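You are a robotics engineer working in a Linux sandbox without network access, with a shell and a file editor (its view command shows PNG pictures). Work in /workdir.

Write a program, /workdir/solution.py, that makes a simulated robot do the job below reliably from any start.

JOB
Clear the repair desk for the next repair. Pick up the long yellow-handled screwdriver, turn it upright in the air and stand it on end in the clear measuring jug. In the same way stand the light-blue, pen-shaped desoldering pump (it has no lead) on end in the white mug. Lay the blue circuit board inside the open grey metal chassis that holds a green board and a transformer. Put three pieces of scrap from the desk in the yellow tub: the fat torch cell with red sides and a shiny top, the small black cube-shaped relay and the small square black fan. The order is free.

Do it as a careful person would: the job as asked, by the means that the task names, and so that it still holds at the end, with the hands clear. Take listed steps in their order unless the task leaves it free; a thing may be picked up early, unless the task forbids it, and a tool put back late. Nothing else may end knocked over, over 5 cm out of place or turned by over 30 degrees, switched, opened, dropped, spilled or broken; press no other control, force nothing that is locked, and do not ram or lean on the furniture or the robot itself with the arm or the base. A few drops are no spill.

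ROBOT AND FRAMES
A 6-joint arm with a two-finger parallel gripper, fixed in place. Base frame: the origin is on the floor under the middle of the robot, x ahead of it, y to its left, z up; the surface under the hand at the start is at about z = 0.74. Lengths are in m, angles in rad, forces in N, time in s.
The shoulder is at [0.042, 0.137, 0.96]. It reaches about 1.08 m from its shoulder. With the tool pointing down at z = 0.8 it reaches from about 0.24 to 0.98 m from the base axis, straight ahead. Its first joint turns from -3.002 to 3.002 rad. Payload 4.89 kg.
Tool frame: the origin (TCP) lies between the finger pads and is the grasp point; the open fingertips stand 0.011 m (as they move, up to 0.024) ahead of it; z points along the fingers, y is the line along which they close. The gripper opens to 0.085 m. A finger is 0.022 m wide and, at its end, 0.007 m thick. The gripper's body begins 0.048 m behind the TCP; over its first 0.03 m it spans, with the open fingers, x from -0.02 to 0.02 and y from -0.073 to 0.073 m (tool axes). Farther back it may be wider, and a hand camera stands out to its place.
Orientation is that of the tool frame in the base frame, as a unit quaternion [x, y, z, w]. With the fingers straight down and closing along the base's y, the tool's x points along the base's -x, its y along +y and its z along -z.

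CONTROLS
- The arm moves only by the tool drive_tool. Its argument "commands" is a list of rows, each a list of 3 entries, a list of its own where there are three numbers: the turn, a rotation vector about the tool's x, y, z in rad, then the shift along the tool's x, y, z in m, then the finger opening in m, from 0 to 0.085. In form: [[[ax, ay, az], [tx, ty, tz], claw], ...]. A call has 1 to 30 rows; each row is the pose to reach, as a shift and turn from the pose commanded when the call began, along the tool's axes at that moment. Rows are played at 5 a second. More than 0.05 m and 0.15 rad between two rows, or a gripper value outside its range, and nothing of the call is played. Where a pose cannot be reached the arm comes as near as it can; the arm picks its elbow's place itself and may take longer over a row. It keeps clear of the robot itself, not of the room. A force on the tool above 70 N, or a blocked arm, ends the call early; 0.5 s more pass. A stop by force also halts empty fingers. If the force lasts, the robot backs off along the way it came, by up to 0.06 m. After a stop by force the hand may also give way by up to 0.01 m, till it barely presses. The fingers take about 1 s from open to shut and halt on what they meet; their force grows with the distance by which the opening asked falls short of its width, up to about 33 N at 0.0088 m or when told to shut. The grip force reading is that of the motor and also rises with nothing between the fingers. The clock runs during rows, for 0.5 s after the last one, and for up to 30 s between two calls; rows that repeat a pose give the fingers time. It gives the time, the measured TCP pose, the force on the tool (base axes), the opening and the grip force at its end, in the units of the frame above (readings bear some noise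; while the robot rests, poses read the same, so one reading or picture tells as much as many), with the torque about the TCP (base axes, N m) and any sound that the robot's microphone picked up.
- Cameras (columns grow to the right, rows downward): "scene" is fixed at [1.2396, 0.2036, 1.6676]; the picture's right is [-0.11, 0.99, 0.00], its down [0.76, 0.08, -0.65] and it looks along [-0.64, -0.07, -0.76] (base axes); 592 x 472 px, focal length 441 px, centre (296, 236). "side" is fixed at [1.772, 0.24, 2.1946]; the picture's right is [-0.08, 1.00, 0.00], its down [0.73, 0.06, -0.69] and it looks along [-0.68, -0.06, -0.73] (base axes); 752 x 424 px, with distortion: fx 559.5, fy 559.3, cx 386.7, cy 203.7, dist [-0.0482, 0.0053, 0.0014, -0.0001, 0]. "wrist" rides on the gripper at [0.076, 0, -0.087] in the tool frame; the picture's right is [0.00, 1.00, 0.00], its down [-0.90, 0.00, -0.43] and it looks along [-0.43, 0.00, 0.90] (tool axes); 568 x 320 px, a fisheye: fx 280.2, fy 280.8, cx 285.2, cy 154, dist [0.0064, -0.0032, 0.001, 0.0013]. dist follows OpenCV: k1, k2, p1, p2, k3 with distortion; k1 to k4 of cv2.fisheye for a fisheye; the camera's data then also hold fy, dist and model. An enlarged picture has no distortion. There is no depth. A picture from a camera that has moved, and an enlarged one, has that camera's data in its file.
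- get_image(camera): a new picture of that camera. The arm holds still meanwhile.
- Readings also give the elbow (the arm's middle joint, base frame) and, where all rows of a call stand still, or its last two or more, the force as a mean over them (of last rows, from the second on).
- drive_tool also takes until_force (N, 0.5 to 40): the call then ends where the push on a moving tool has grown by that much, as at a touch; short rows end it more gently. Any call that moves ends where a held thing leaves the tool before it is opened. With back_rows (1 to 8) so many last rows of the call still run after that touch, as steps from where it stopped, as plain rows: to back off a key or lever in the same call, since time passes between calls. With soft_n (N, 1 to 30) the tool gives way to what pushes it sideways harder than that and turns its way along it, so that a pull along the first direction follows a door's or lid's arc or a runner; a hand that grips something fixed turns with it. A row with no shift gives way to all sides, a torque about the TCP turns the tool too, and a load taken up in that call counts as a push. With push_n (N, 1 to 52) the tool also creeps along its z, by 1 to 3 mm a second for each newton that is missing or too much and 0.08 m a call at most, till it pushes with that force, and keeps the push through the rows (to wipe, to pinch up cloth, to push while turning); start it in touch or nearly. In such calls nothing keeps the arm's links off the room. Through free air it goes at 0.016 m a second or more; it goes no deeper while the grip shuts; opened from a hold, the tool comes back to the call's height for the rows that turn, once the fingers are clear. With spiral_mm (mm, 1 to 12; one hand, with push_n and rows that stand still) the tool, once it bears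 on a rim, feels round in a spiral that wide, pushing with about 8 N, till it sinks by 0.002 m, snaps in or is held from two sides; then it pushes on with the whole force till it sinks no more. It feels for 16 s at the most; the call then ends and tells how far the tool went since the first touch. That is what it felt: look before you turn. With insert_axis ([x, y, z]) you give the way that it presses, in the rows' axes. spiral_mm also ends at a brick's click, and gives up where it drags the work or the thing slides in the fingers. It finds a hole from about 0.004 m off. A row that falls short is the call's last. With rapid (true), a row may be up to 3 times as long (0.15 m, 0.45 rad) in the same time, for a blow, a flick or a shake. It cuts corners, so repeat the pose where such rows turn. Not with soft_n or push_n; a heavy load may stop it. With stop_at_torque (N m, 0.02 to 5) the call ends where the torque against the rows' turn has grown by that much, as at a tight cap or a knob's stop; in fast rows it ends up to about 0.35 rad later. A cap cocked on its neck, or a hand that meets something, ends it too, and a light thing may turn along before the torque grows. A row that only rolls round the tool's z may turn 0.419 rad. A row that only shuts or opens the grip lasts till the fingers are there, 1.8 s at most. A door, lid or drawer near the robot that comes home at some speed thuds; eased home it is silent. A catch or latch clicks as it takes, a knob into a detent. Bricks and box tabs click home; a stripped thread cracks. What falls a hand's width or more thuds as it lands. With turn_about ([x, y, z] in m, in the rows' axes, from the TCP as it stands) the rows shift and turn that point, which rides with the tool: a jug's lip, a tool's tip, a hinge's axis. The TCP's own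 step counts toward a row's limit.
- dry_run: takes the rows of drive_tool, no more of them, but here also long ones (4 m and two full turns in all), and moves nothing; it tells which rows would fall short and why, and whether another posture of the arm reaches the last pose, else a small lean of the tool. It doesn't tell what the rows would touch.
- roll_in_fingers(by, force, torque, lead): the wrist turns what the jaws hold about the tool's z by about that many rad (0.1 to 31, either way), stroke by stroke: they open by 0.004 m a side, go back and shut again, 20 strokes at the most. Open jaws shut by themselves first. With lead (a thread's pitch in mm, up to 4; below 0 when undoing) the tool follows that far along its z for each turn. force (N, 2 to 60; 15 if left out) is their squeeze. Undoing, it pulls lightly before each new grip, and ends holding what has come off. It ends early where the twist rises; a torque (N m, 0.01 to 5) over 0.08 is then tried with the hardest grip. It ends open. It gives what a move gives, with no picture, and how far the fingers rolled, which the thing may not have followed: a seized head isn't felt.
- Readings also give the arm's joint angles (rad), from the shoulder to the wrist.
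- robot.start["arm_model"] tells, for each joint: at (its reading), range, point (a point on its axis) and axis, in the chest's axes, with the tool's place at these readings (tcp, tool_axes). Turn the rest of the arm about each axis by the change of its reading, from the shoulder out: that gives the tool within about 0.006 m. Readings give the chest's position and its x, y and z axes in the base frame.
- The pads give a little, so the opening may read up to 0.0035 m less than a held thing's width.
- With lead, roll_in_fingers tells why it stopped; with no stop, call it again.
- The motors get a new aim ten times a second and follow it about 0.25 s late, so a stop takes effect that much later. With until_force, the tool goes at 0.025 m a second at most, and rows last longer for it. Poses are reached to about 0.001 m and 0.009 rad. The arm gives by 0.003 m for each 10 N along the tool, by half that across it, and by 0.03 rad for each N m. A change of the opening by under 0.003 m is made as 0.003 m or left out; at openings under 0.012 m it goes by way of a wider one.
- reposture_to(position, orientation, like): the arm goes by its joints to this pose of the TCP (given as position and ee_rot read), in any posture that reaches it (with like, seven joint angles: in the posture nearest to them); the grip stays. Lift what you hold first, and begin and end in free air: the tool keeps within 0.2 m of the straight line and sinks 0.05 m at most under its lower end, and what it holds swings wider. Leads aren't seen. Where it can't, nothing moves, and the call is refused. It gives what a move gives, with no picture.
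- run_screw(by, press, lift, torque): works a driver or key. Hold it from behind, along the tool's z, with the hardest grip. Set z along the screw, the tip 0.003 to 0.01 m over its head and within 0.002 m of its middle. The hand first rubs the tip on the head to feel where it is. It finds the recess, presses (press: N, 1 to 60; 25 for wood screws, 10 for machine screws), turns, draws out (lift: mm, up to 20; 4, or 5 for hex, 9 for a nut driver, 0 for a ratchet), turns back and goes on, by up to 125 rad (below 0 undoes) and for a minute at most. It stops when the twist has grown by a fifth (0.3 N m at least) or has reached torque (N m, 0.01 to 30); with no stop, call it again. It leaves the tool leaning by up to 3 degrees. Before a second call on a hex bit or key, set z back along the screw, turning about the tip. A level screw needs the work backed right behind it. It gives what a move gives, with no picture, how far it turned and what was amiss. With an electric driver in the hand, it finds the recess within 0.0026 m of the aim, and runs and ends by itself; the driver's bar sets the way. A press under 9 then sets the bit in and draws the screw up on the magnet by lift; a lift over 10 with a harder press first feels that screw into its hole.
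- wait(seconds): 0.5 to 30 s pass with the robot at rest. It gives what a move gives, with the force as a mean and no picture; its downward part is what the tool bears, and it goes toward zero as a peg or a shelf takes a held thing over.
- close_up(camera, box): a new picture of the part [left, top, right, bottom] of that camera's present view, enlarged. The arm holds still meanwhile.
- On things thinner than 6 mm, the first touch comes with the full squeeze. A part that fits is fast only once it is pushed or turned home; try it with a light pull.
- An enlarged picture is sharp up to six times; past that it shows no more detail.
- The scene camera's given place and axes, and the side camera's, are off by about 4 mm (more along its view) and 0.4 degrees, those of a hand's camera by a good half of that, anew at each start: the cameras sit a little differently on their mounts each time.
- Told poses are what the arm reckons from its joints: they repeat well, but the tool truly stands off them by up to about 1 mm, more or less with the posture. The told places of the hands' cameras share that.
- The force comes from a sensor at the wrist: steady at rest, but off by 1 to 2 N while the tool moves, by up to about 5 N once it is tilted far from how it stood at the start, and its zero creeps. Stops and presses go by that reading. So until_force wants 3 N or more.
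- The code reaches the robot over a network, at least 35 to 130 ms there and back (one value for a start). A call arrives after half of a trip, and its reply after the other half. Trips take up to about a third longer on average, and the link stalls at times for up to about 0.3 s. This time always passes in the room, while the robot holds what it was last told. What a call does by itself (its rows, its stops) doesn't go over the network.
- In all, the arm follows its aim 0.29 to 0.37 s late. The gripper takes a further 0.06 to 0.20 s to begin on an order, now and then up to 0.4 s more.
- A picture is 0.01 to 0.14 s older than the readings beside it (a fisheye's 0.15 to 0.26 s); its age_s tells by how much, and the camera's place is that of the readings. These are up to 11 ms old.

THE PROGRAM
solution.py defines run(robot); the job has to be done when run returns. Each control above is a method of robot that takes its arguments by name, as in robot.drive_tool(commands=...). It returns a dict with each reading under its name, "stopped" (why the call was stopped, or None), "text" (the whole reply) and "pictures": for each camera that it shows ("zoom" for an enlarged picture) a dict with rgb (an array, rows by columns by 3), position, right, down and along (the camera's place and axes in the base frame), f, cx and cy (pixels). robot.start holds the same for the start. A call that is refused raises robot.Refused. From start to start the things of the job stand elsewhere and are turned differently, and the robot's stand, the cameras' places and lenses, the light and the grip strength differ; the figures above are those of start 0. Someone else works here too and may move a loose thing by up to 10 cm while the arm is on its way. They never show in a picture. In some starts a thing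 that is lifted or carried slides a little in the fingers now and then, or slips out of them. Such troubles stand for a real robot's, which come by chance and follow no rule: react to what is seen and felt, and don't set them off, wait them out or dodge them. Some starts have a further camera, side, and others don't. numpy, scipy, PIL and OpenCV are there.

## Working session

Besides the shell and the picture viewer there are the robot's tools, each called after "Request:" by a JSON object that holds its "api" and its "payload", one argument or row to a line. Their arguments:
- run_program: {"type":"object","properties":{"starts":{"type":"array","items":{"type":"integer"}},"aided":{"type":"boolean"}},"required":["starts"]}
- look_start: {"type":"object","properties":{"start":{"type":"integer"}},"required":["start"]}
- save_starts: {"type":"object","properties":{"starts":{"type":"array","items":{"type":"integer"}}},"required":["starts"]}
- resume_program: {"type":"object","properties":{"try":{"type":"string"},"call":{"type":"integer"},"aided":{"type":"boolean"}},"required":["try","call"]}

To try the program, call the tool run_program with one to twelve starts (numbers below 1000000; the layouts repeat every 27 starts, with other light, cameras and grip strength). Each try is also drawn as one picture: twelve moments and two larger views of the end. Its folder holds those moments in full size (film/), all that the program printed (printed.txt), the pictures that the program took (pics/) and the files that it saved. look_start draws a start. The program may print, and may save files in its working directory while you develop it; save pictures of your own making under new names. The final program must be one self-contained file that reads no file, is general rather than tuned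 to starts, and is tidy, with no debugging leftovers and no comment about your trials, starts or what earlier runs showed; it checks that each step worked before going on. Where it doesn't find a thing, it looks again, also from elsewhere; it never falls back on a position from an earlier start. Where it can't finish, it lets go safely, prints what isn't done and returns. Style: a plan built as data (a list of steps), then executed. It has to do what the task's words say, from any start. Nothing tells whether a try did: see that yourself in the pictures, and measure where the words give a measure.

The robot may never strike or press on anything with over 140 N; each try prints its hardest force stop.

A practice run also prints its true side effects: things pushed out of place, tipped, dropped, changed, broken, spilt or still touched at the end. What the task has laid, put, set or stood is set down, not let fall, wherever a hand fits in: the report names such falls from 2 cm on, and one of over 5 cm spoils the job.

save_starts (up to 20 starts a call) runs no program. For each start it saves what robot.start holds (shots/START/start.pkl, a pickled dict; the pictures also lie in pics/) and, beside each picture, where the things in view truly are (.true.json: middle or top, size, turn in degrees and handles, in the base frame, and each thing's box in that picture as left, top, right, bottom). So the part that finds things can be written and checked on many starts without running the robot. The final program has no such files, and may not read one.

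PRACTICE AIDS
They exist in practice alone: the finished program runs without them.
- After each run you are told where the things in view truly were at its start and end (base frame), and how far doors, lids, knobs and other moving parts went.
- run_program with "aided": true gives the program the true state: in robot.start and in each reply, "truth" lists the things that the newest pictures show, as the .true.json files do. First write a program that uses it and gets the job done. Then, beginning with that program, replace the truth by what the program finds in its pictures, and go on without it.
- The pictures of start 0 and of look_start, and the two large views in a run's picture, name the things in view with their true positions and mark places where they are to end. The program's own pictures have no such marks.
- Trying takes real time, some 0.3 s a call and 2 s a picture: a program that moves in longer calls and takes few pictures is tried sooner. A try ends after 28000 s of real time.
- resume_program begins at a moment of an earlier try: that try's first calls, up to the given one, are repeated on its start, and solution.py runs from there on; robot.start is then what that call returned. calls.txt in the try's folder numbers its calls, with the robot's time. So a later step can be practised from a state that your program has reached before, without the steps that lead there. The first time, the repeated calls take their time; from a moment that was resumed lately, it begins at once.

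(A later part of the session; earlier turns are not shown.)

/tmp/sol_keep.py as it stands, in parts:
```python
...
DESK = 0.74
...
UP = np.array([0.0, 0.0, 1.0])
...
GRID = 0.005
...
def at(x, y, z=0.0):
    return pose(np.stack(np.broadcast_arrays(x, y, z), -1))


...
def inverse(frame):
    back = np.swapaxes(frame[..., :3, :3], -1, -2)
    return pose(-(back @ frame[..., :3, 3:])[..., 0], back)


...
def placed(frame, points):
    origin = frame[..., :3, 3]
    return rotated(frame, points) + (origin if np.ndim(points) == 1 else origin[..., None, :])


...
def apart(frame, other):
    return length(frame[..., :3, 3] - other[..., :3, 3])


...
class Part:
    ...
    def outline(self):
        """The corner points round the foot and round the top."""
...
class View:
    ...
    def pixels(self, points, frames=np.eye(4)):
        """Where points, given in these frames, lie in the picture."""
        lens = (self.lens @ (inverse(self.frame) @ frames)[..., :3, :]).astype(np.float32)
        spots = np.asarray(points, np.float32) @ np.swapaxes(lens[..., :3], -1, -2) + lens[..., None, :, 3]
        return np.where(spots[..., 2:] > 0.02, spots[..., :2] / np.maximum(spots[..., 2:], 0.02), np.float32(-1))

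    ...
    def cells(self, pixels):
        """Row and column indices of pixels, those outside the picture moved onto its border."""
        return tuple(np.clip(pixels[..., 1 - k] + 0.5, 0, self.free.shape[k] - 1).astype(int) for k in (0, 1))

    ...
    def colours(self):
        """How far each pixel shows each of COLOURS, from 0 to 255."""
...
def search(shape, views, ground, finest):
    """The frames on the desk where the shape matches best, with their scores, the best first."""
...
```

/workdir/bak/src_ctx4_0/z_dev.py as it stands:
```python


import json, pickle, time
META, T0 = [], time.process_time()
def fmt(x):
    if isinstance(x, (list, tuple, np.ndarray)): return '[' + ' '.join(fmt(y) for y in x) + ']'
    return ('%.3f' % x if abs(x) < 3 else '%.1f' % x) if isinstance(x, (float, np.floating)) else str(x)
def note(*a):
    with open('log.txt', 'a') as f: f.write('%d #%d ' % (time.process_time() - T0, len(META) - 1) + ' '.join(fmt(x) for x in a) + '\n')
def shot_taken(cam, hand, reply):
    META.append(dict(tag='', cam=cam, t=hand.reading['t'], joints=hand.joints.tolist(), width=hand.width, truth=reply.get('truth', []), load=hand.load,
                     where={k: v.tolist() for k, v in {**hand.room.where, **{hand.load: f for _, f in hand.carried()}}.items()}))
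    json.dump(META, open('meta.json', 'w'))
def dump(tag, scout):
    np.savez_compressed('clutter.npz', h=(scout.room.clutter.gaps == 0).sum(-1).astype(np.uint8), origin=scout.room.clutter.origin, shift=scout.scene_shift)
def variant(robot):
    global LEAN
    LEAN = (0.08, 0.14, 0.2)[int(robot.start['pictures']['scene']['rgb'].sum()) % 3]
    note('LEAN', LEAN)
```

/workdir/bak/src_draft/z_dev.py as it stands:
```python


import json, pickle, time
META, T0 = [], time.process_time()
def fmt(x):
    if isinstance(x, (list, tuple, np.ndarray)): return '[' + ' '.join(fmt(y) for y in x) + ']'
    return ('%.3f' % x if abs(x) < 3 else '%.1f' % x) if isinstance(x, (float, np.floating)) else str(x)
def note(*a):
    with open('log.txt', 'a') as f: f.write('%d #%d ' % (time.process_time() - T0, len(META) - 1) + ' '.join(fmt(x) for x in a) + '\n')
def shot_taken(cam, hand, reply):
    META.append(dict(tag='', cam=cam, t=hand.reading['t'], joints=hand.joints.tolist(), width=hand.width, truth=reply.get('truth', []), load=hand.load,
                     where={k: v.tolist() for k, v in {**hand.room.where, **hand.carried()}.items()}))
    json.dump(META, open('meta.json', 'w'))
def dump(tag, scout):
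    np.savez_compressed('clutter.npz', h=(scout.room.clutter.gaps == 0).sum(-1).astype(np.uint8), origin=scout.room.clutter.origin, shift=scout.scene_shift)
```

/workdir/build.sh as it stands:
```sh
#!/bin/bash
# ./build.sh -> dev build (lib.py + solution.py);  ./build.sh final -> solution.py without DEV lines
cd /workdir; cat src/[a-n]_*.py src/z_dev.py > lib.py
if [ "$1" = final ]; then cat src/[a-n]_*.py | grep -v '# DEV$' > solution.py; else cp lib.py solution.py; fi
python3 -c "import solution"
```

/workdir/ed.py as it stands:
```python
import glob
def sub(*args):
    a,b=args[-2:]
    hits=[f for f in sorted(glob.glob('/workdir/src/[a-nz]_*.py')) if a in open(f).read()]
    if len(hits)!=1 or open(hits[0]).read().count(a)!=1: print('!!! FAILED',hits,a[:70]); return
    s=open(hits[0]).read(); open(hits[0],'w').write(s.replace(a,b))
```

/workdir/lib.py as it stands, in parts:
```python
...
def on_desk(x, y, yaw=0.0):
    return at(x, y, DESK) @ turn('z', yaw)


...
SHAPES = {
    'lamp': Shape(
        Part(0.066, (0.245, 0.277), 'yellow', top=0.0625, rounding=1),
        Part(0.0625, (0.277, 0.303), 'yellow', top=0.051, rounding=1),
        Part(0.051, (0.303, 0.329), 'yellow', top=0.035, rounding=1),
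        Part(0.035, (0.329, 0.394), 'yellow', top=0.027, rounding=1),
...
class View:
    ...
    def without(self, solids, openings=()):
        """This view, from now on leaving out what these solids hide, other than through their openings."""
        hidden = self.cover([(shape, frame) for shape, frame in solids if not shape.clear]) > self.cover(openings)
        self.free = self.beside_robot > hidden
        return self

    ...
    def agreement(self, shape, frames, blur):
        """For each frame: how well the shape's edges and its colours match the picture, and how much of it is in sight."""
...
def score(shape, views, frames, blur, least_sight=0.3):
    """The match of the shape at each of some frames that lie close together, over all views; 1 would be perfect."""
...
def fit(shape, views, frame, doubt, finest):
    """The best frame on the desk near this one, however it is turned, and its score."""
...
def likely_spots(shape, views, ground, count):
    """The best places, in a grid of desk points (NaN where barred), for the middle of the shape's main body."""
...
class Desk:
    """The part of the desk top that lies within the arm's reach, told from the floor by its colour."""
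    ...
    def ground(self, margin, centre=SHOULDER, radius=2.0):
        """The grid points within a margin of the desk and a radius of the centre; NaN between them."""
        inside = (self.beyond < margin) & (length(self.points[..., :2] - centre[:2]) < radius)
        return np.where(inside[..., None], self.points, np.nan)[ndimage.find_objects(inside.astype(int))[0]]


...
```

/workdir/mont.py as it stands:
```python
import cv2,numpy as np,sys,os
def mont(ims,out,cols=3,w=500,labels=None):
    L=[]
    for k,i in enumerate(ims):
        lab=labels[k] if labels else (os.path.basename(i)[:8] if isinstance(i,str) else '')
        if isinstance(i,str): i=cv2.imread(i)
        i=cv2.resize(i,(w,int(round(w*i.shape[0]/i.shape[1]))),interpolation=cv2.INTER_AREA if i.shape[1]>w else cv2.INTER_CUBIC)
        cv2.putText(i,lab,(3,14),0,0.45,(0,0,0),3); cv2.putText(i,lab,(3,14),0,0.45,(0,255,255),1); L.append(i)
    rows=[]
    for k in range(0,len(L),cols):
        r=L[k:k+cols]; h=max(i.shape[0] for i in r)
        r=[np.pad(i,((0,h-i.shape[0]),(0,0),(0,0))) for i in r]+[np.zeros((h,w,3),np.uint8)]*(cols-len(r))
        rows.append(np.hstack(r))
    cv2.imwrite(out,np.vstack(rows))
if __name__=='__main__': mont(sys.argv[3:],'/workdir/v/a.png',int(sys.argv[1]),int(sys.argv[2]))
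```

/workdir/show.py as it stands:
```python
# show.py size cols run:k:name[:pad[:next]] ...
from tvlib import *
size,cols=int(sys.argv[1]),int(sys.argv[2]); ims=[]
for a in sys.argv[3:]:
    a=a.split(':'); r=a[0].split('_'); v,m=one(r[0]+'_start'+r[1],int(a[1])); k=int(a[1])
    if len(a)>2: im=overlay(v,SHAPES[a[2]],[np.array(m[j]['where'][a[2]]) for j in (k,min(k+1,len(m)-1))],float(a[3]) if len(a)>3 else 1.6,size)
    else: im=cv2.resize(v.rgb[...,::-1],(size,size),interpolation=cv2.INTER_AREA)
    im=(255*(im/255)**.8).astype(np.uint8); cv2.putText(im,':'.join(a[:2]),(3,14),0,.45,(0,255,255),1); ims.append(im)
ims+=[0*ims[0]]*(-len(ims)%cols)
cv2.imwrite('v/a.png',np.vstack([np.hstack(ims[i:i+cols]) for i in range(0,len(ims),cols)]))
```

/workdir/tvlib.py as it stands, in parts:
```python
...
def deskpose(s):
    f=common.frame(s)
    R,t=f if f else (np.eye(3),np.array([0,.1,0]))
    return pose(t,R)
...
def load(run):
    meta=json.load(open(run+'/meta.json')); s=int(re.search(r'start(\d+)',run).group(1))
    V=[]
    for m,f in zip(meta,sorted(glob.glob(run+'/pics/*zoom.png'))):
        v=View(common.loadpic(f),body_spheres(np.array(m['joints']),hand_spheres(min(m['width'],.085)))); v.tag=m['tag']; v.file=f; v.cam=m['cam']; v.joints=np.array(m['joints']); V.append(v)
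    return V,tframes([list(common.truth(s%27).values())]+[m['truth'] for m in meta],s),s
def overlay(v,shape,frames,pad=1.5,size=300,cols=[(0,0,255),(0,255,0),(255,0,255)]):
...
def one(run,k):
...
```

View /workdir/v/a.png

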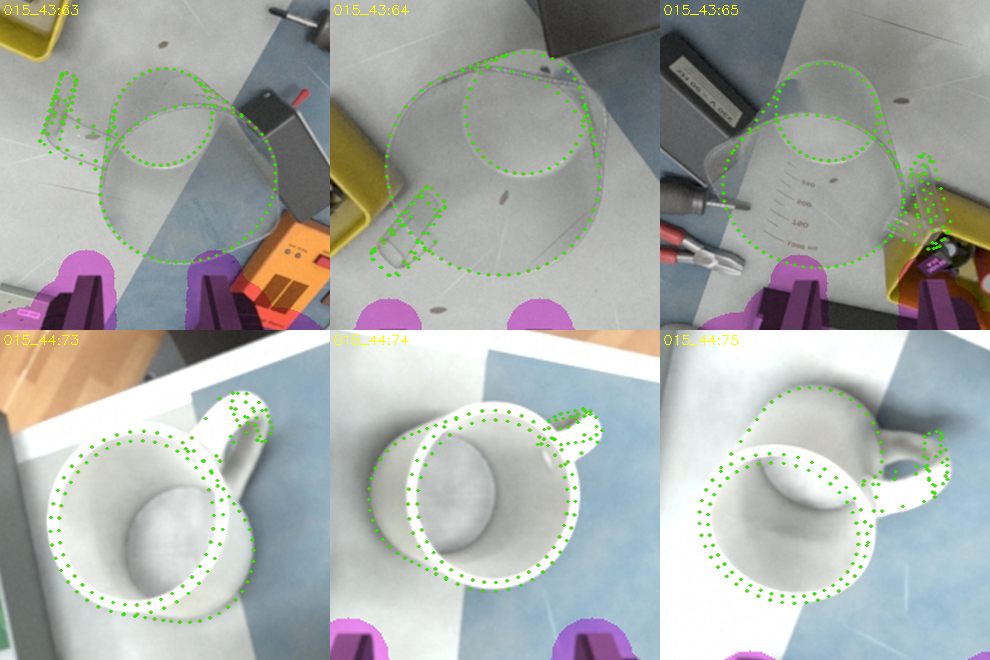

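```bash
cd /workdir && cat > st.py <<'E'
import re,glob,sys,collections,numpy as np
D=collections.defaultdict(lambda:[[],[]])
for r in sum([glob.glob('runs/'+a+'_*/log.txt') for a in sys.argv[1:]],[]):
    for l in open(r):
        w=l.split(); k=w[2]; marks=[float(x) for x in re.findall(r'\] (-?\d\.\d+)\]',l)]
        if k in('near','cand') and marks:
            key=(w[3],k+(w[4] if k=='near' else '')); D[key][0].append(marks[0]); D[key][1]+=marks[1:2]
        if k=='track' and 'unseen' not in l: D[(w[3],k)][0].append(float(w[-1]))
        if k=='done?': D[(w[3],k)][0].append(float(w[4]))
last=None
for (n,k),(a,b) in sorted(D.items()):
    if n!=last: print('\n'+n,end=': '); last=n
    a=np.sort(a)*100
    print(k,'%s..%d'%(','.join('%d'%x for x in a[:3 if k!='track' else 6]),np.median(a)),('F%d'%(100*max(b)) if b else ''),end=' | ')
E
python3 st.py 015
```

```text
board: cand 38,46,51..52 F25 | done? 38,40,53..58  | near1 51,56,58..63  | near2 50..50  | track 12,13,15,44,49,53..58  | 
cabinet: cand 23,33,34..35 F21 | 
cell: cand 41,45,54..55  | done? 44,46,47..51  | near1 59,59,62..64  | track 53,56,57,57,58,58..66  | 
chassis: cand 42,44,45..46  | near1 52,54,56..59  | near2 56,57..57  | track 41,41,43,48,50,50..50  | 
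fan: cand 34,42,42..43 F17 | done? 55,56,56..60  | near1 43,56,56..60  | near2 48..48  | track 9,49,50,51,51,52..56  | 
jug: cand 43,43,45..48  | near1 45,45,45..50 F29 | near2 43,43,43..44 F21 | near3 41,42,42..42  | track 36,39,44,44,46,49..55  | 
lamp: cand 51,51,51..56  | 
mug: cand 42,43,43..56 F30 | near1 38,40,41..52 F34 | near2 37,41,44..49 F24 | near3 37,38,39..39  | track 42,45,51,53,54,54..56  | 
pump: cand 55,59,60..62  | done? 61,62,65..65  | near1 67,71,75..80  | track 9,49,59,63,64,68..75  | 
relay: cand 47,48,53..57 F36 | done? 49,53,53..59  | near1 66,68,69..73 F28 | track 30,50,51,52,55,58..66  | 
screwdriver: cand 61,63,67..68 F24 | done? 38,71,73..78  | near1 72,73,73..78  | track 61,61,64,65,67,71..74  | 
steam: cand 42,46,49..49 F21 | 
tub: cand 56,56,59..61  | near1 51,58,58..67 F47 | near2 56..56  | track 58,59,59,61,63,63..72  | 
```

```bash
cd /workdir && cat > tc.py <<'E'
from tvlib import *
import lib
lib.note=lambda *a:None
def survey_views(run):
    V=[one(run,k)[0] for k in range(16)]; m=one(run,16)[1]
    return V,{k:np.array(v) for k,v in m[16]['where'].items()}
if __name__=='__main__':
    run='015_start52'; V,W=survey_views(run); s=52
    T=deskpose(s%27)@on_desk(.929,.383,np.pi/2); sh=SHAPES['cabinet']
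    others=[(SHAPES[n],W[n]) for n in ('tub','chassis','mug','screwdriver','pump','lamp','steam cleaner')]
    V=[v.without(others) for v in V]
    print(T[:2,3],score(sh,V,np.array([T]),.002,.9),fit(sh,V,T,.02,.002)[1])
    ims=[]
    for k,v in enumerate(V):
        a=v.agreement(sh,T[None],.002)
        if a[2][0]>.15: print(k,np.round(np.ravel(a),2)); ims.append(overlay(v,sh,[T,W['cabinet']],9,300))
    ims+=[0*ims[0]]*(-len(ims)%4); cv2.imwrite('v/a.png',np.vstack([np.hstack(ims[i:i+4]) for i in range(0,len(ims),4)]))
    desk=Desk(V); print(np.round(likely_spots(sh,V,desk.ground(.25),8)[:,:2],2).tolist())
E
python3 tc.py
```

```text
[0.59821234 0.85701342] [0.31195523] 0.3940680130331378
6 [0.21 0.71 0.48]
8 [0.43 0.61 0.66]
9 [0.39 0.75 0.32]
10 [0.27 0.66 0.65]
11 [0.16 0.71 0.15]
15 [0.23 0.53 0.31]
[[0.76, 0.89], [0.35, 0.85], [0.48, 0.77], [0.43, 1.14], [0.47, -0.13], [0.54, 1.08], [0.1, 0.27], [0.62, -0.25]]
```

View /workdir/v/a.png

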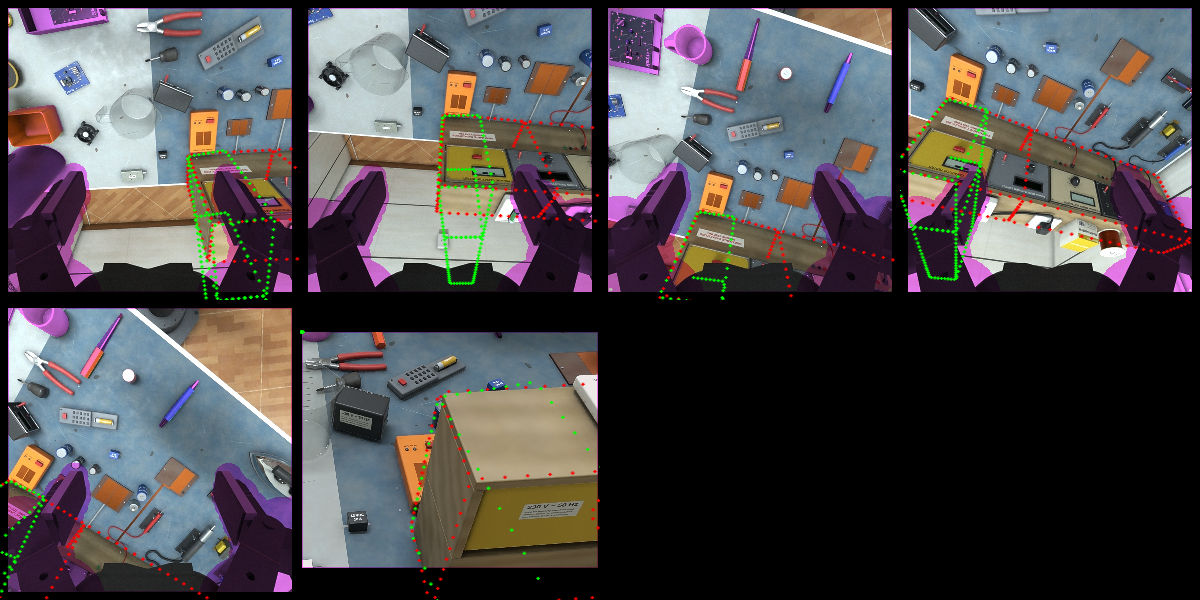

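```bash
cd /workdir && cat > tc2.py <<'E'
from tc import *
ims=[]
for run in ['015_start52','015_start33','015_start41','015_start44','012_start0','012_start6']:
    s=int(run.split('start')[1]); V,W=survey_views(run)
    T=deskpose(s%27)@on_desk(.929,.383,np.pi/2); sh=SHAPES['cabinet']
    others=[(SHAPES[n],W[n]) for n in ('tub','chassis','mug','screwdriver','pump','lamp','steam cleaner')]
    desk=Desk(V); V=[v.without(others) for v in V]; g=desk.ground(.25); ins=~np.isnan(g[...,0]); P=g[ins]; row=[]
    M=[]
    for h in (.03,.12,.21,.29):
        vo=si=0
        for v in V:
            c=v.cells(v.pixels(P+h*UP)); vo=vo+v.colours[(*c,2)]/255*v.free[c]; si=si+v.free[c]
        m=np.zeros(ins.shape); m[ins]=vo/(si+.2+.08*16); M.append(m)
    for m in (M[2],np.min([ndimage.gaussian_filter(m,3) for m in M],0)):
        im=cv2.applyColorMap((np.clip(m/.7,0,1)*255).astype(np.uint8),cv2.COLORMAP_JET)
        o=np.nanmin(g,(0,1)); q=((placed(T,sh.parts[0].outline()[0])-o)/GRID)[:,1::-1].astype(np.int32); cv2.polylines(im,[q],True,(255,255,255),1)
        e=((desk.points[np.abs(desk.beyond)<.006]-o)/GRID).astype(int); im[e[:,0],e[:,1]]=0
        row.append(cv2.resize(im,(200,200)))
    ims.append(np.vstack(row))
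cv2.imwrite('v/a.png',np.hstack(ims))
E
python3 tc2.py
```

```text
(no output)
```

View /workdir/v/a.png

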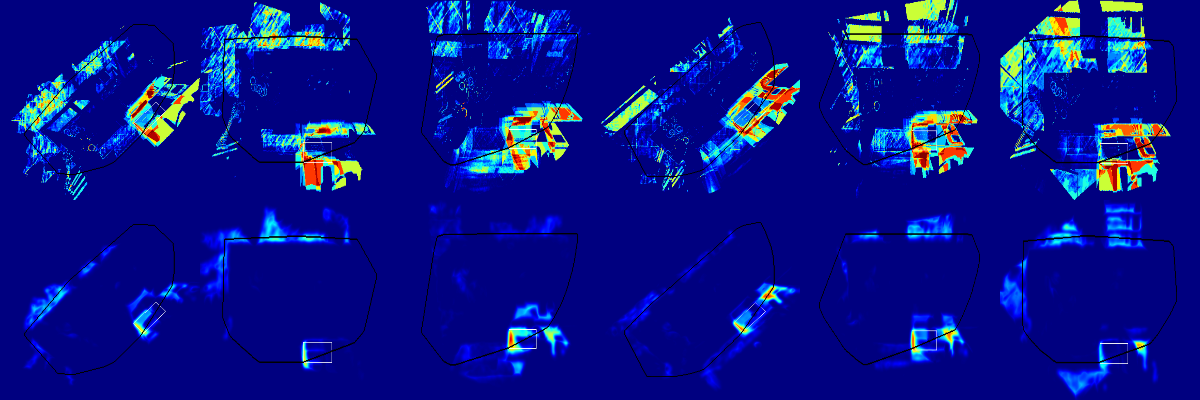

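```bash
cd /workdir && python3 - <<'E'
from ed import sub
sub('''    points, votes, sights = ground[inside], np.zeros(inside.sum()), np.zeros(inside.sum())
    foot, top = (ring[:, 2].mean() for ring in body.outline())
    for view in views:
        cells = view.cells(view.pixels(points + (0.7 * top + 0.3 * foot) * UP))
''','''    foot, top = (ring[:, 2].mean() for ring in body.outline())
    points, levels = ground[inside], at(0, 0, np.arange(0.7 * top + 0.3 * foot, foot - 0.001, -0.08))
    votes, sights = np.zeros((2, len(levels), len(points)))
    for view in views:
        cells = view.cells(view.pixels(points, levels))
''')
sub('''        near = np.flatnonzero(view.free[cells])
''','''        near = np.flatnonzero(view.free[cells][0])
''')
sub('''            votes[some] += edges * in_sight
            sights[some] += in_sight
''','''            votes[:, some] += edges * in_sight
            sights[:, some] += in_sight
''')
sub("marks[inside] = votes / (sights + 0.2 + 0.08 * len(views))","marks[inside] = np.min(votes / (sights + 0.2 + 0.08 * len(views)), 0)")
E
./build.sh; cat > tc3.py <<'E'
from tc import *
R=sorted(glob.glob('runs/01[25]_*'))
for run in R[int(sys.argv[1])::2]:
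    s=int(run.split('start')[1]); V,W=survey_views(run); D=deskpose(s%27); desk=Desk(V); o=[]
    K=['tub','chassis','mug','screwdriver','pump','lamp']
    for n,T in (('steam cleaner',D@on_desk(.859,-.308,-np.pi/2)),('cabinet',D@on_desk(.929,.383,np.pi/2))):
        V=[v.without([(SHAPES[k],W[k]) for k in K]) for v in V]; K.append(n); t=time.time()
        for rep in range(1+(n=='cabinet')):
            f=search(SHAPES[n],V,desk.ground(.25),.002); o.append('%s %dmm %.2f (%d/%d)'%(n[:3],1000*apart(f[0][0],T),f[0][1],sum(apart(g[0],f[0][0])<.015 for g in f),len(f)))
    print(run[5:],o,flush=True)
E
export OMP_NUM_THREADS=1; (python3 tc3.py 0 & python3 tc3.py 1; wait)
```

```text
012_start1 ['ste 3mm 0.53 (4/4)', 'cab 5mm 0.37 (1/6)', 'cab 2mm 0.37 (1/6)']
012_start0 ['ste 2mm 0.56 (4/4)', 'cab 7mm 0.40 (6/6)', 'cab 7mm 0.40 (6/6)']
012_start6 ['ste 0mm 0.48 (4/6)', 'cab 7mm 0.36 (2/6)', 'cab 6mm 0.36 (2/6)']
012_start25 ['ste 1mm 0.45 (4/6)', 'cab 7mm 0.41 (6/6)', 'cab 7mm 0.41 (6/6)']
015_start34 ['ste 2mm 0.49 (4/4)', 'cab 10mm 0.33 (6/6)', 'cab 10mm 0.33 (6/6)']
015_start33 ['ste 2mm 0.50 (4/4)', 'cab 9mm 0.35 (5/6)', 'cab 9mm 0.35 (4/6)']
015_start38 ['ste 2mm 0.49 (4/4)', 'cab 4mm 0.37 (6/6)', 'cab 4mm 0.37 (6/6)']
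015_start37 ['ste 3mm 0.42 (6/6)', 'cab 7mm 0.36 (5/6)', 'cab 7mm 0.36 (5/6)']
015_start43 ['ste 3mm 0.55 (4/4)', 'cab 9mm 0.35 (6/6)', 'cab 9mm 0.35 (6/6)']
015_start41 ['ste 1mm 0.53 (4/4)', 'cab 7mm 0.41 (6/6)', 'cab 7mm 0.41 (6/6)']
015_start52 ['ste 1mm 0.47 (4/6)', 'cab 5mm 0.40 (6/6)', 'cab 5mm 0.39 (6/6)']
015_start44 ['ste 4mm 0.53 (4/6)', 'cab 7mm 0.38 (6/6)', 'cab 7mm 0.38 (6/6)']
```

```bash
cd /workdir && python3 lg.py 015_38 -v | head -42 | cut -c1-135; python3 lg.py 015_41 | grep -E "pump|jug|screw"; python3 - <<'E'
import json,numpy as np
m=json.load(open('runs/015_start41/meta.json')); last={}
for k,x in enumerate(m):
    for t in x['truth']:
        n=t['name']
        if n in('desoldering pump','jug'):
            c=np.array(t.get('top',t.get('centre')))
            if n not in last or np.abs(c-last[n]).max()>.0015: print(k,n,c,t.get('yaw'))
            last[n]=c
E
```

```text
== 015_start38 lean 0.150 
#15 cand cabinet [[[.567 .895] .374]]
#17 grasp [.479 .000 -.878] .082 .327 .875
#20 shut board .054 [-.800 2.300 1.200]
#20 stop 100.0 row 9: the held thing left the tool [-.700 2.000 1.200] [.821 .461 .828] .038
#20 SETBACK 101.5 the board slipped out of the fingers
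#22 grasp [.366 .000 -.931] .085 .176 1.191
#25 shut board .054 [-.800 1.300 5.5]
#25 stop 127.8 row 7: the held thing left the tool [-.400 1.900 .400] [.808 .469 .828] .016
#25 SETBACK 129.4 the board slipped out of the fingers
#27 grasp [.366 .000 -.931] .082 .165 .733
#30 shut board .054 [-.500 2.400 .900]
#31 load board [1.531 .639 .256] [-.035 -.015 -.026] .560 .435 .054
#31 placing 1.140 [.073 -.048 .010] [-.133 .034 .991] .014 [.252 -.076 -.965]
#32 load board [-.633 -.488 2.978] [-.005 -.010 .011] .516 .388 .054
#32 track chassis [.305] [-.327 -1.006] .418
#32 stop 180.9 row 22: force [-.500 .000 -1.300] [.416 .200 .783] .054
#32 down .003 [-.500 .000 -1.300]
#34 done? board .620 [.073 -.048 .005] [-.037 -.030 .999]
#34 DONE board 184.9
#36 grasp [.125 .000 -.992] .083 .134 1.194
#39 shut fan .060 [.600 1.000 1.000]
#40 load fan [-1.590 -.892 1.699] [.003 -.001 .009] .550 .495 .060
#40 placing 1.250 [.008 -.005 .028] [-.099 -.022 .995] .002 [.024 .022 -.999]
#41 load fan [-.536 -1.143 1.233] [.006 -.003 .007] .514 .472 .060
#41 down -.002 [-.200 .900 -.700]
#43 done? fan .709 [.009 .006 .003] [-.067 -.009 .998]
#43 DONE fan 228.1
#45 grasp [.000 .000 -1.000] .057 .068 1.554
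#48 shut cell .034 [.400 1.400 .300]
#49 load cell [-.688 -1.560 .969] [-.004 .002 -.008] .676 .514 .034
#49 placing .852 [-.039 -.001 .010] [.007 .049 .999] .006 [.013 .045 -.999]
#50 load cell [-.817 .080 1.166] [-.004 .012 .005] .627 .632 .034
#50 down -.006 [-.500 1.000 -.900]
#52 done? cell .647 [-.040 -.003 .001] [.029 .012 .999]
#52 DONE cell 275.6
#54 grasp [-.247 .000 -.969] .041 .796 1.388
#57 shut relay .030 [.800 .700 -.100]
#58 load relay [-1.250 1.836 2.040] [.019 .035 -.026] .606 .479 .030
#58 placing 1.379 [.005 .024 .025] [.011 -.085 .996] .010 [-.198 .015 -.980]
#59 load relay [-.084 -.375 1.015] [.011 .019 .032] .728 .670 .030
#59 stop 314.1 row 23: force [.300 .000 -.100] [.702 .331 .798] .030
#61 SLIDE screwdriver inf .000 [.000 .090]
#70 load screwdriver [-.866 .401 .496] [-.023 -.019 -.007] .724 .639 .024
#73 track jug [.479] [-5.2 .553] .392
#80 track pump [.936] [1.683 -9.0] .636
#80 SETBACK 439.0 the pump has been moved
#86 track pump [.580] [17.2 8.7] .094
#86 SETBACK 464.4 the pump has been moved
#93 load pump [.553 2.953 1.522] [-.099 .003 -.021] .661 .293 .019
#95 load pump [1.574 .522 -1.833] [-.009 .003 -.000] .607 .453 .019
0 jug [0.671 0.168 0.744] -90.0
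0 desoldering pump [0.307 0.486 0.75 ] 100.0
74 jug [0.669 0.167 0.744] -94.0
92 desoldering pump [0.314 0.474 0.818] 100.0
94 desoldering pump [0.342 0.333 0.962] 168.0
96 desoldering pump [0.342 0.335 0.837] 161.0
97 desoldering pump [0.324 0.359 0.836] -71.0
```

```bash
cd /workdir && grep -E "#(7[7-9]|8[0-9]|9[01]) " runs/015_start41/log.txt | cut -c1-130 | sed 's/0\././g'; python3 show.py 300 4 015_41:79:pump:1.3 015_41:80:pump:1.3 015_41:84:pump:1.3 015_41:85:pump:1.3 015_41:86:pump:1.3 015_41:88:pump:1.3 015_41:90:pump:1.3 015_41:73:jug:1.3
```

```text
76 #77 near pump 1 [[[.308 .486] .767]]
76 #77   grasp [.000 .000 -1.000] .043 .583 None
76 #77   grasp [.100 .000 -.995] .043 .831 .272
76 #78 track pump [1.000] [-1.191 -.034] .775
77 #79 track pump [1.000] [.177 .047] .755
77 #80 track pump [.936] [1.683 -9.0] .636
77 #80 SETBACK 439.0 the pump has been moved
77 #81 near mug 1 [[[.335 .335] .534]]
78 #82 near mug 2 [[[.335 .335] .494]]
78 #83 near pump 1 [[[.306 .488] .800]]
78 #83   grasp [.000 .000 -1.000] .043 .622 None
79 #83   grasp [-.296 .000 -.955] .043 .835 .159
79 #84 track pump [.728] [1.383 -3.2] .762
79 #85 track pump [.431] [-.088 -3.4] .497
79 #86 track pump [.580] [17.2 8.7] .094
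79 #86 SETBACK 464.4 the pump has been moved
79 #87 near mug 1 [[[.336 .334] .643]]
80 #88 near pump 1 [[[.308 .486] .715]]
80 #88   grasp [.000 .000 -1.000] .043 .606 None
80 #88   grasp [.199 .000 -.980] .043 .847 .446
81 #89 track pump [1.000] [-.473 -1.292] .792
81 #90 track pump [.979] [-.039 .200] .758
81 #91 track pump [.933] [-.322 -.057] .739
81 #91 shut pump .019 [.300 .400 -.100]
```

View /workdir/v/a.png

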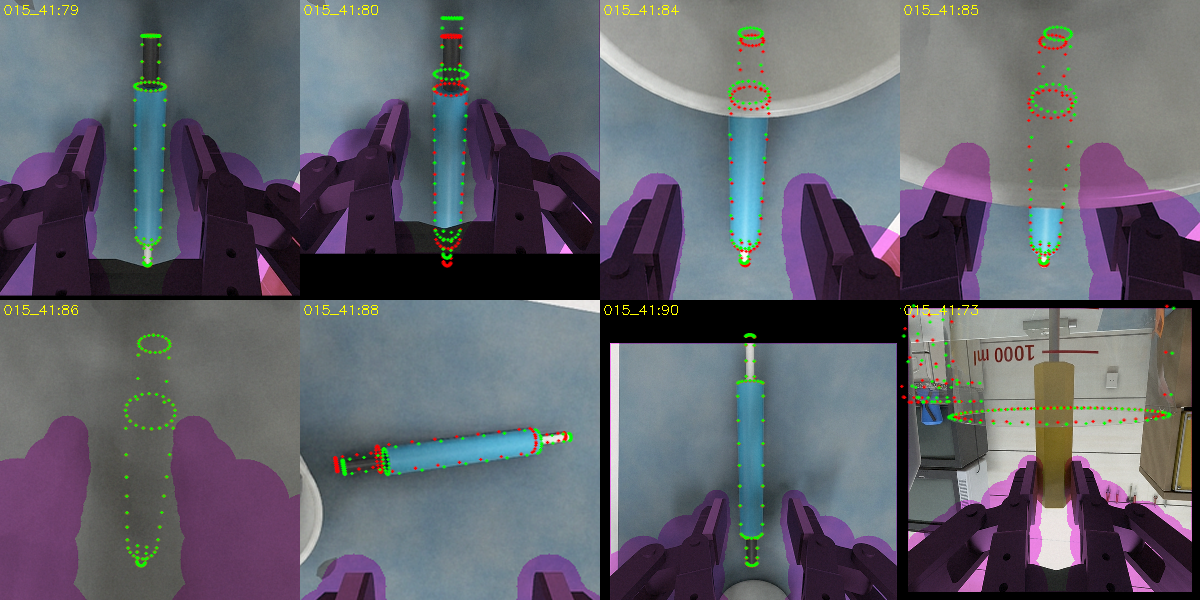

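```bash
cd /workdir && cat > carry.py <<'E'
from tvlib import *
for r in sorted(sum([glob.glob('runs/'+a+'_*') for a in sys.argv[1:]],[])):
    s=int(r.split('start')[1]); D=inverse(deskpose(s%27)); o=[]
    for l in open(r+'/carry.txt'):
        n,P=json.loads(l); P=placed(D,np.array(P)); e=np.minimum(np.minimum(P[:,0]-.18,1-P[:,0]),P[:,1]+.6)
        o.append('%s %d h%d%s'%(n[:2],len(P),100*(P[:,2].max()-DESK),' E%d'%(100*e.min()) if e.min()<min(.08,e[0]-.01) else ''))
    print(r[5:],'; '.join(o))
E
python3 carry.py 015; grep -h -B1 -A0 "slipped" runs/01[02]_*/log.txt | cut -c1-150
```

```text
015_start33 bo 87 h56 E2; fa 42 h40; ce 32 h23; re 18 h16; re 10 h13; sc 40 h30; pu 45 h28
015_start34 bo 29 h34; bo 33 h20; fa 57 h49; ce 35 h22; re 28 h20; re 6 h13; sc 52 h36 E-1; sc 4 h28; pu 45 h28
015_start37 bo 44 h42; fa 25 h20; ce 32 h26; re 27 h20; sc 38 h40; sc 27 h33; pu 35 h40 E3; pu 5 h22
015_start38 bo 58 h26; fa 24 h21; ce 35 h22; re 29 h20; sc 41 h30; pu 38 h28
015_start41 bo 49 h48; fa 48 h48; ce 35 h22; re 27 h21; re 9 h14; sc 40 h32; pu 49 h28
015_start43 bo 36 h35; fa 37 h21; ce 33 h22; ce 8 h27; ce 17 h27; ce 15 h27; re 54 h29; re 6 h14; sc 36 h40; pu 36 h45 E2
015_start44 bo 56 h22 E4; fa 25 h28; ce 36 h25; re 20 h20; sc 47 h53; sc 4 h28; pu 31 h27; pu 6 h22
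015_start52 bo 25 h20 E6; fa 29 h20; ce 34 h22; re 39 h20; re 27 h31; re 25 h25; re 18 h25; re 17 h25; sc 34 h41; pu 38 h28
36 #34 stop 187.7 stopped in row 10: the held thing left the tool; the commanded pose is [0.300 0.400 0.100]
36 #34 SETBACK the fan slipped out of the fingers
--
45 #40 stop 210.9 stopped in row 15: the held thing left the tool; the commanded pose is [-0.200 -0.500 -0.100] [0.405 0.251 0.990] 0.000
45 #40 SETBACK 212.5 the cell slipped out of the fingers
--
59 #77 stop 385.6 stopped in row 6: the held thing left the tool; the commanded pose is  [0.500 -0.300 2.600] [0.288 0.537 0.954] 0.000
59 #77 SETBACK 387.2 the pump slipped out of the fingers
--
37 #35 stop 201.1 stopped in row 4: the held thing left the tool; the commanded pose is  [1.100 -0.700 -0.800] [0.961 -0.293 0.795] 0.018
37 #35 SETBACK 202.7 the fan slipped out of the fingers
--
50 #56 stop 316.3 stopped in row 5: the held thing left the tool; the commanded pose is  [-0.700 0.000 -0.100] [0.398 0.343 0.961] 0.000
50 #56 SETBACK 317.9 the cell slipped out of the fingers
```

```bash
cd /workdir && grep -E " (28[3-9]|29[0-2]|30[6-9]|31[0-2])\." runs/015_start52/calls.txt; cat > solution.py <<'E'
def run(robot):
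    r = robot.get_image(camera='scene')
    print([(t['name'], t.get('centre')) for t in r.get('truth', []) if 'tub' in t['name'] or 'bin' in t['name']])
E
```

```text
126 284.3 s drive_tool
127 284.4 s close_up
128 287.0 s drive_tool
135 307.2 s drive_tool
136 307.2 s close_up
137 309.9 s drive_tool
```

Request:
{"api": "resume_program", "payload": {
  "try": "015_start52",
  "call": 128,
  "aided": true
}}

```text
start 52: the program ran to its end; ended at 285 s after 1 calls; force stops 0; side effects: relay is still touched; picture: runs/017_start52/film.png
truly, at the start (base frame, m): red torch cell middle [0.188, 0.434, 0.771], turned 115.0 degrees; flat cell tub middle [0.892, 0.25, 0.78], turned 137.0 degrees; blunt flat screwdriver middle [0.254, 0.339, 0.75], turned -135.0 degrees; jug top [0.638, 0.452, 0.744], turned -45.0 degrees; desoldering pump middle [0.053, 0.536, 0.75], turned -137.0 degrees; test mug top [0.373, 0.256, 0.747], turned -31.0 degrees; circuit board middle [0.706, 0.257, 0.747], turned 157.0 degrees; open receiver chassis middle [0.513, 0.089, 0.772], turned -130.0 degrees; relay middle [0.715, 0.633, 0.752], turned 136.0 degrees; salvaged fan middle [0.824, 0.387, 0.75], turned -175.0 degrees; yellow clamp lamp top switch middle [0.869, 0.184, 1.153], turned to -0.0 degrees (shut 0.0, open 44.0); test mug middle [0.389, 0.247, 0.787], turned -31.0 degrees; ring choke middle [0.693, 0.045, 0.747], turned 139.0 degrees
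truly, at the end (base frame, m): red torch cell middle [0.817, 0.276, 0.795], turned -128.0 degrees; flat cell tub middle [0.836, 0.26, 0.78], turned 136.0 degrees; blunt flat screwdriver middle [0.254, 0.339, 0.75], turned -135.0 degrees; jug top [0.638, 0.452, 0.744], turned -45.0 degrees; desoldering pump middle [0.053, 0.536, 0.75], turned -137.0 degrees; test mug top [0.373, 0.256, 0.747], turned -31.0 degrees; circuit board middle [0.429, 0.064, 0.751], turned 147.0 degrees; open receiver chassis middle [0.513, 0.089, 0.772], turned -130.0 degrees; relay middle [0.831, 0.276, 0.946], turned -13.0 degrees; salvaged fan middle [0.827, 0.269, 0.754], turned -91.0 degrees; yellow clamp lamp top switch middle [0.869, 0.184, 1.153], turned to -0.0 degrees (shut 0.0, open 44.0); second salvaged fan rotor middle [0.827, 0.269, 0.755], turned to 6.1 degrees (shut 0.0, open 360.0); dead steam cleaner middle [1.048, 0.31, 0.907], turned -45.0 degrees; speaker driver middle [0.814, 0.112, 0.757], turned -84.0 degrees; measuring jug middle [0.648, 0.442, 0.812], turned -45.0 degrees; medium capacitor middle [0.886, 0.05, 0.76], turned 91.0 degrees
truly, parts that move: yellow clamp lamp top switch turns from 0 (shut) to 44 (open) degrees: -0 at the start, -0 to -0 on the way, -0 at the end; second salvaged fan rotor turns from 0 (shut) to 360 (open) degrees: -0 at the start, -0 to 6.1 on the way, 6.1 at the end; remote tester power switch turns from 0 (shut) to 44 (open) degrees: -0 at the start, -0 to -0 on the way, -0 at the end; open-backed remote power button slides from 0 (shut) to 3 (open) mm: -0 at the start, -0 to -0 on the way, -0 at the end; capacitor tester test button slides from 0 (shut) to 3 (open) mm: -0 at the start, -0 to -0 on the way, -0 at the end; capacitor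 discharger discharge button slides from 0 (shut) to 3 (open) mm: -0 at the start, -0 to -0 on the way, -0 at the end
[('flat cell tub', [0.836, 0.26, 0.78])]
```

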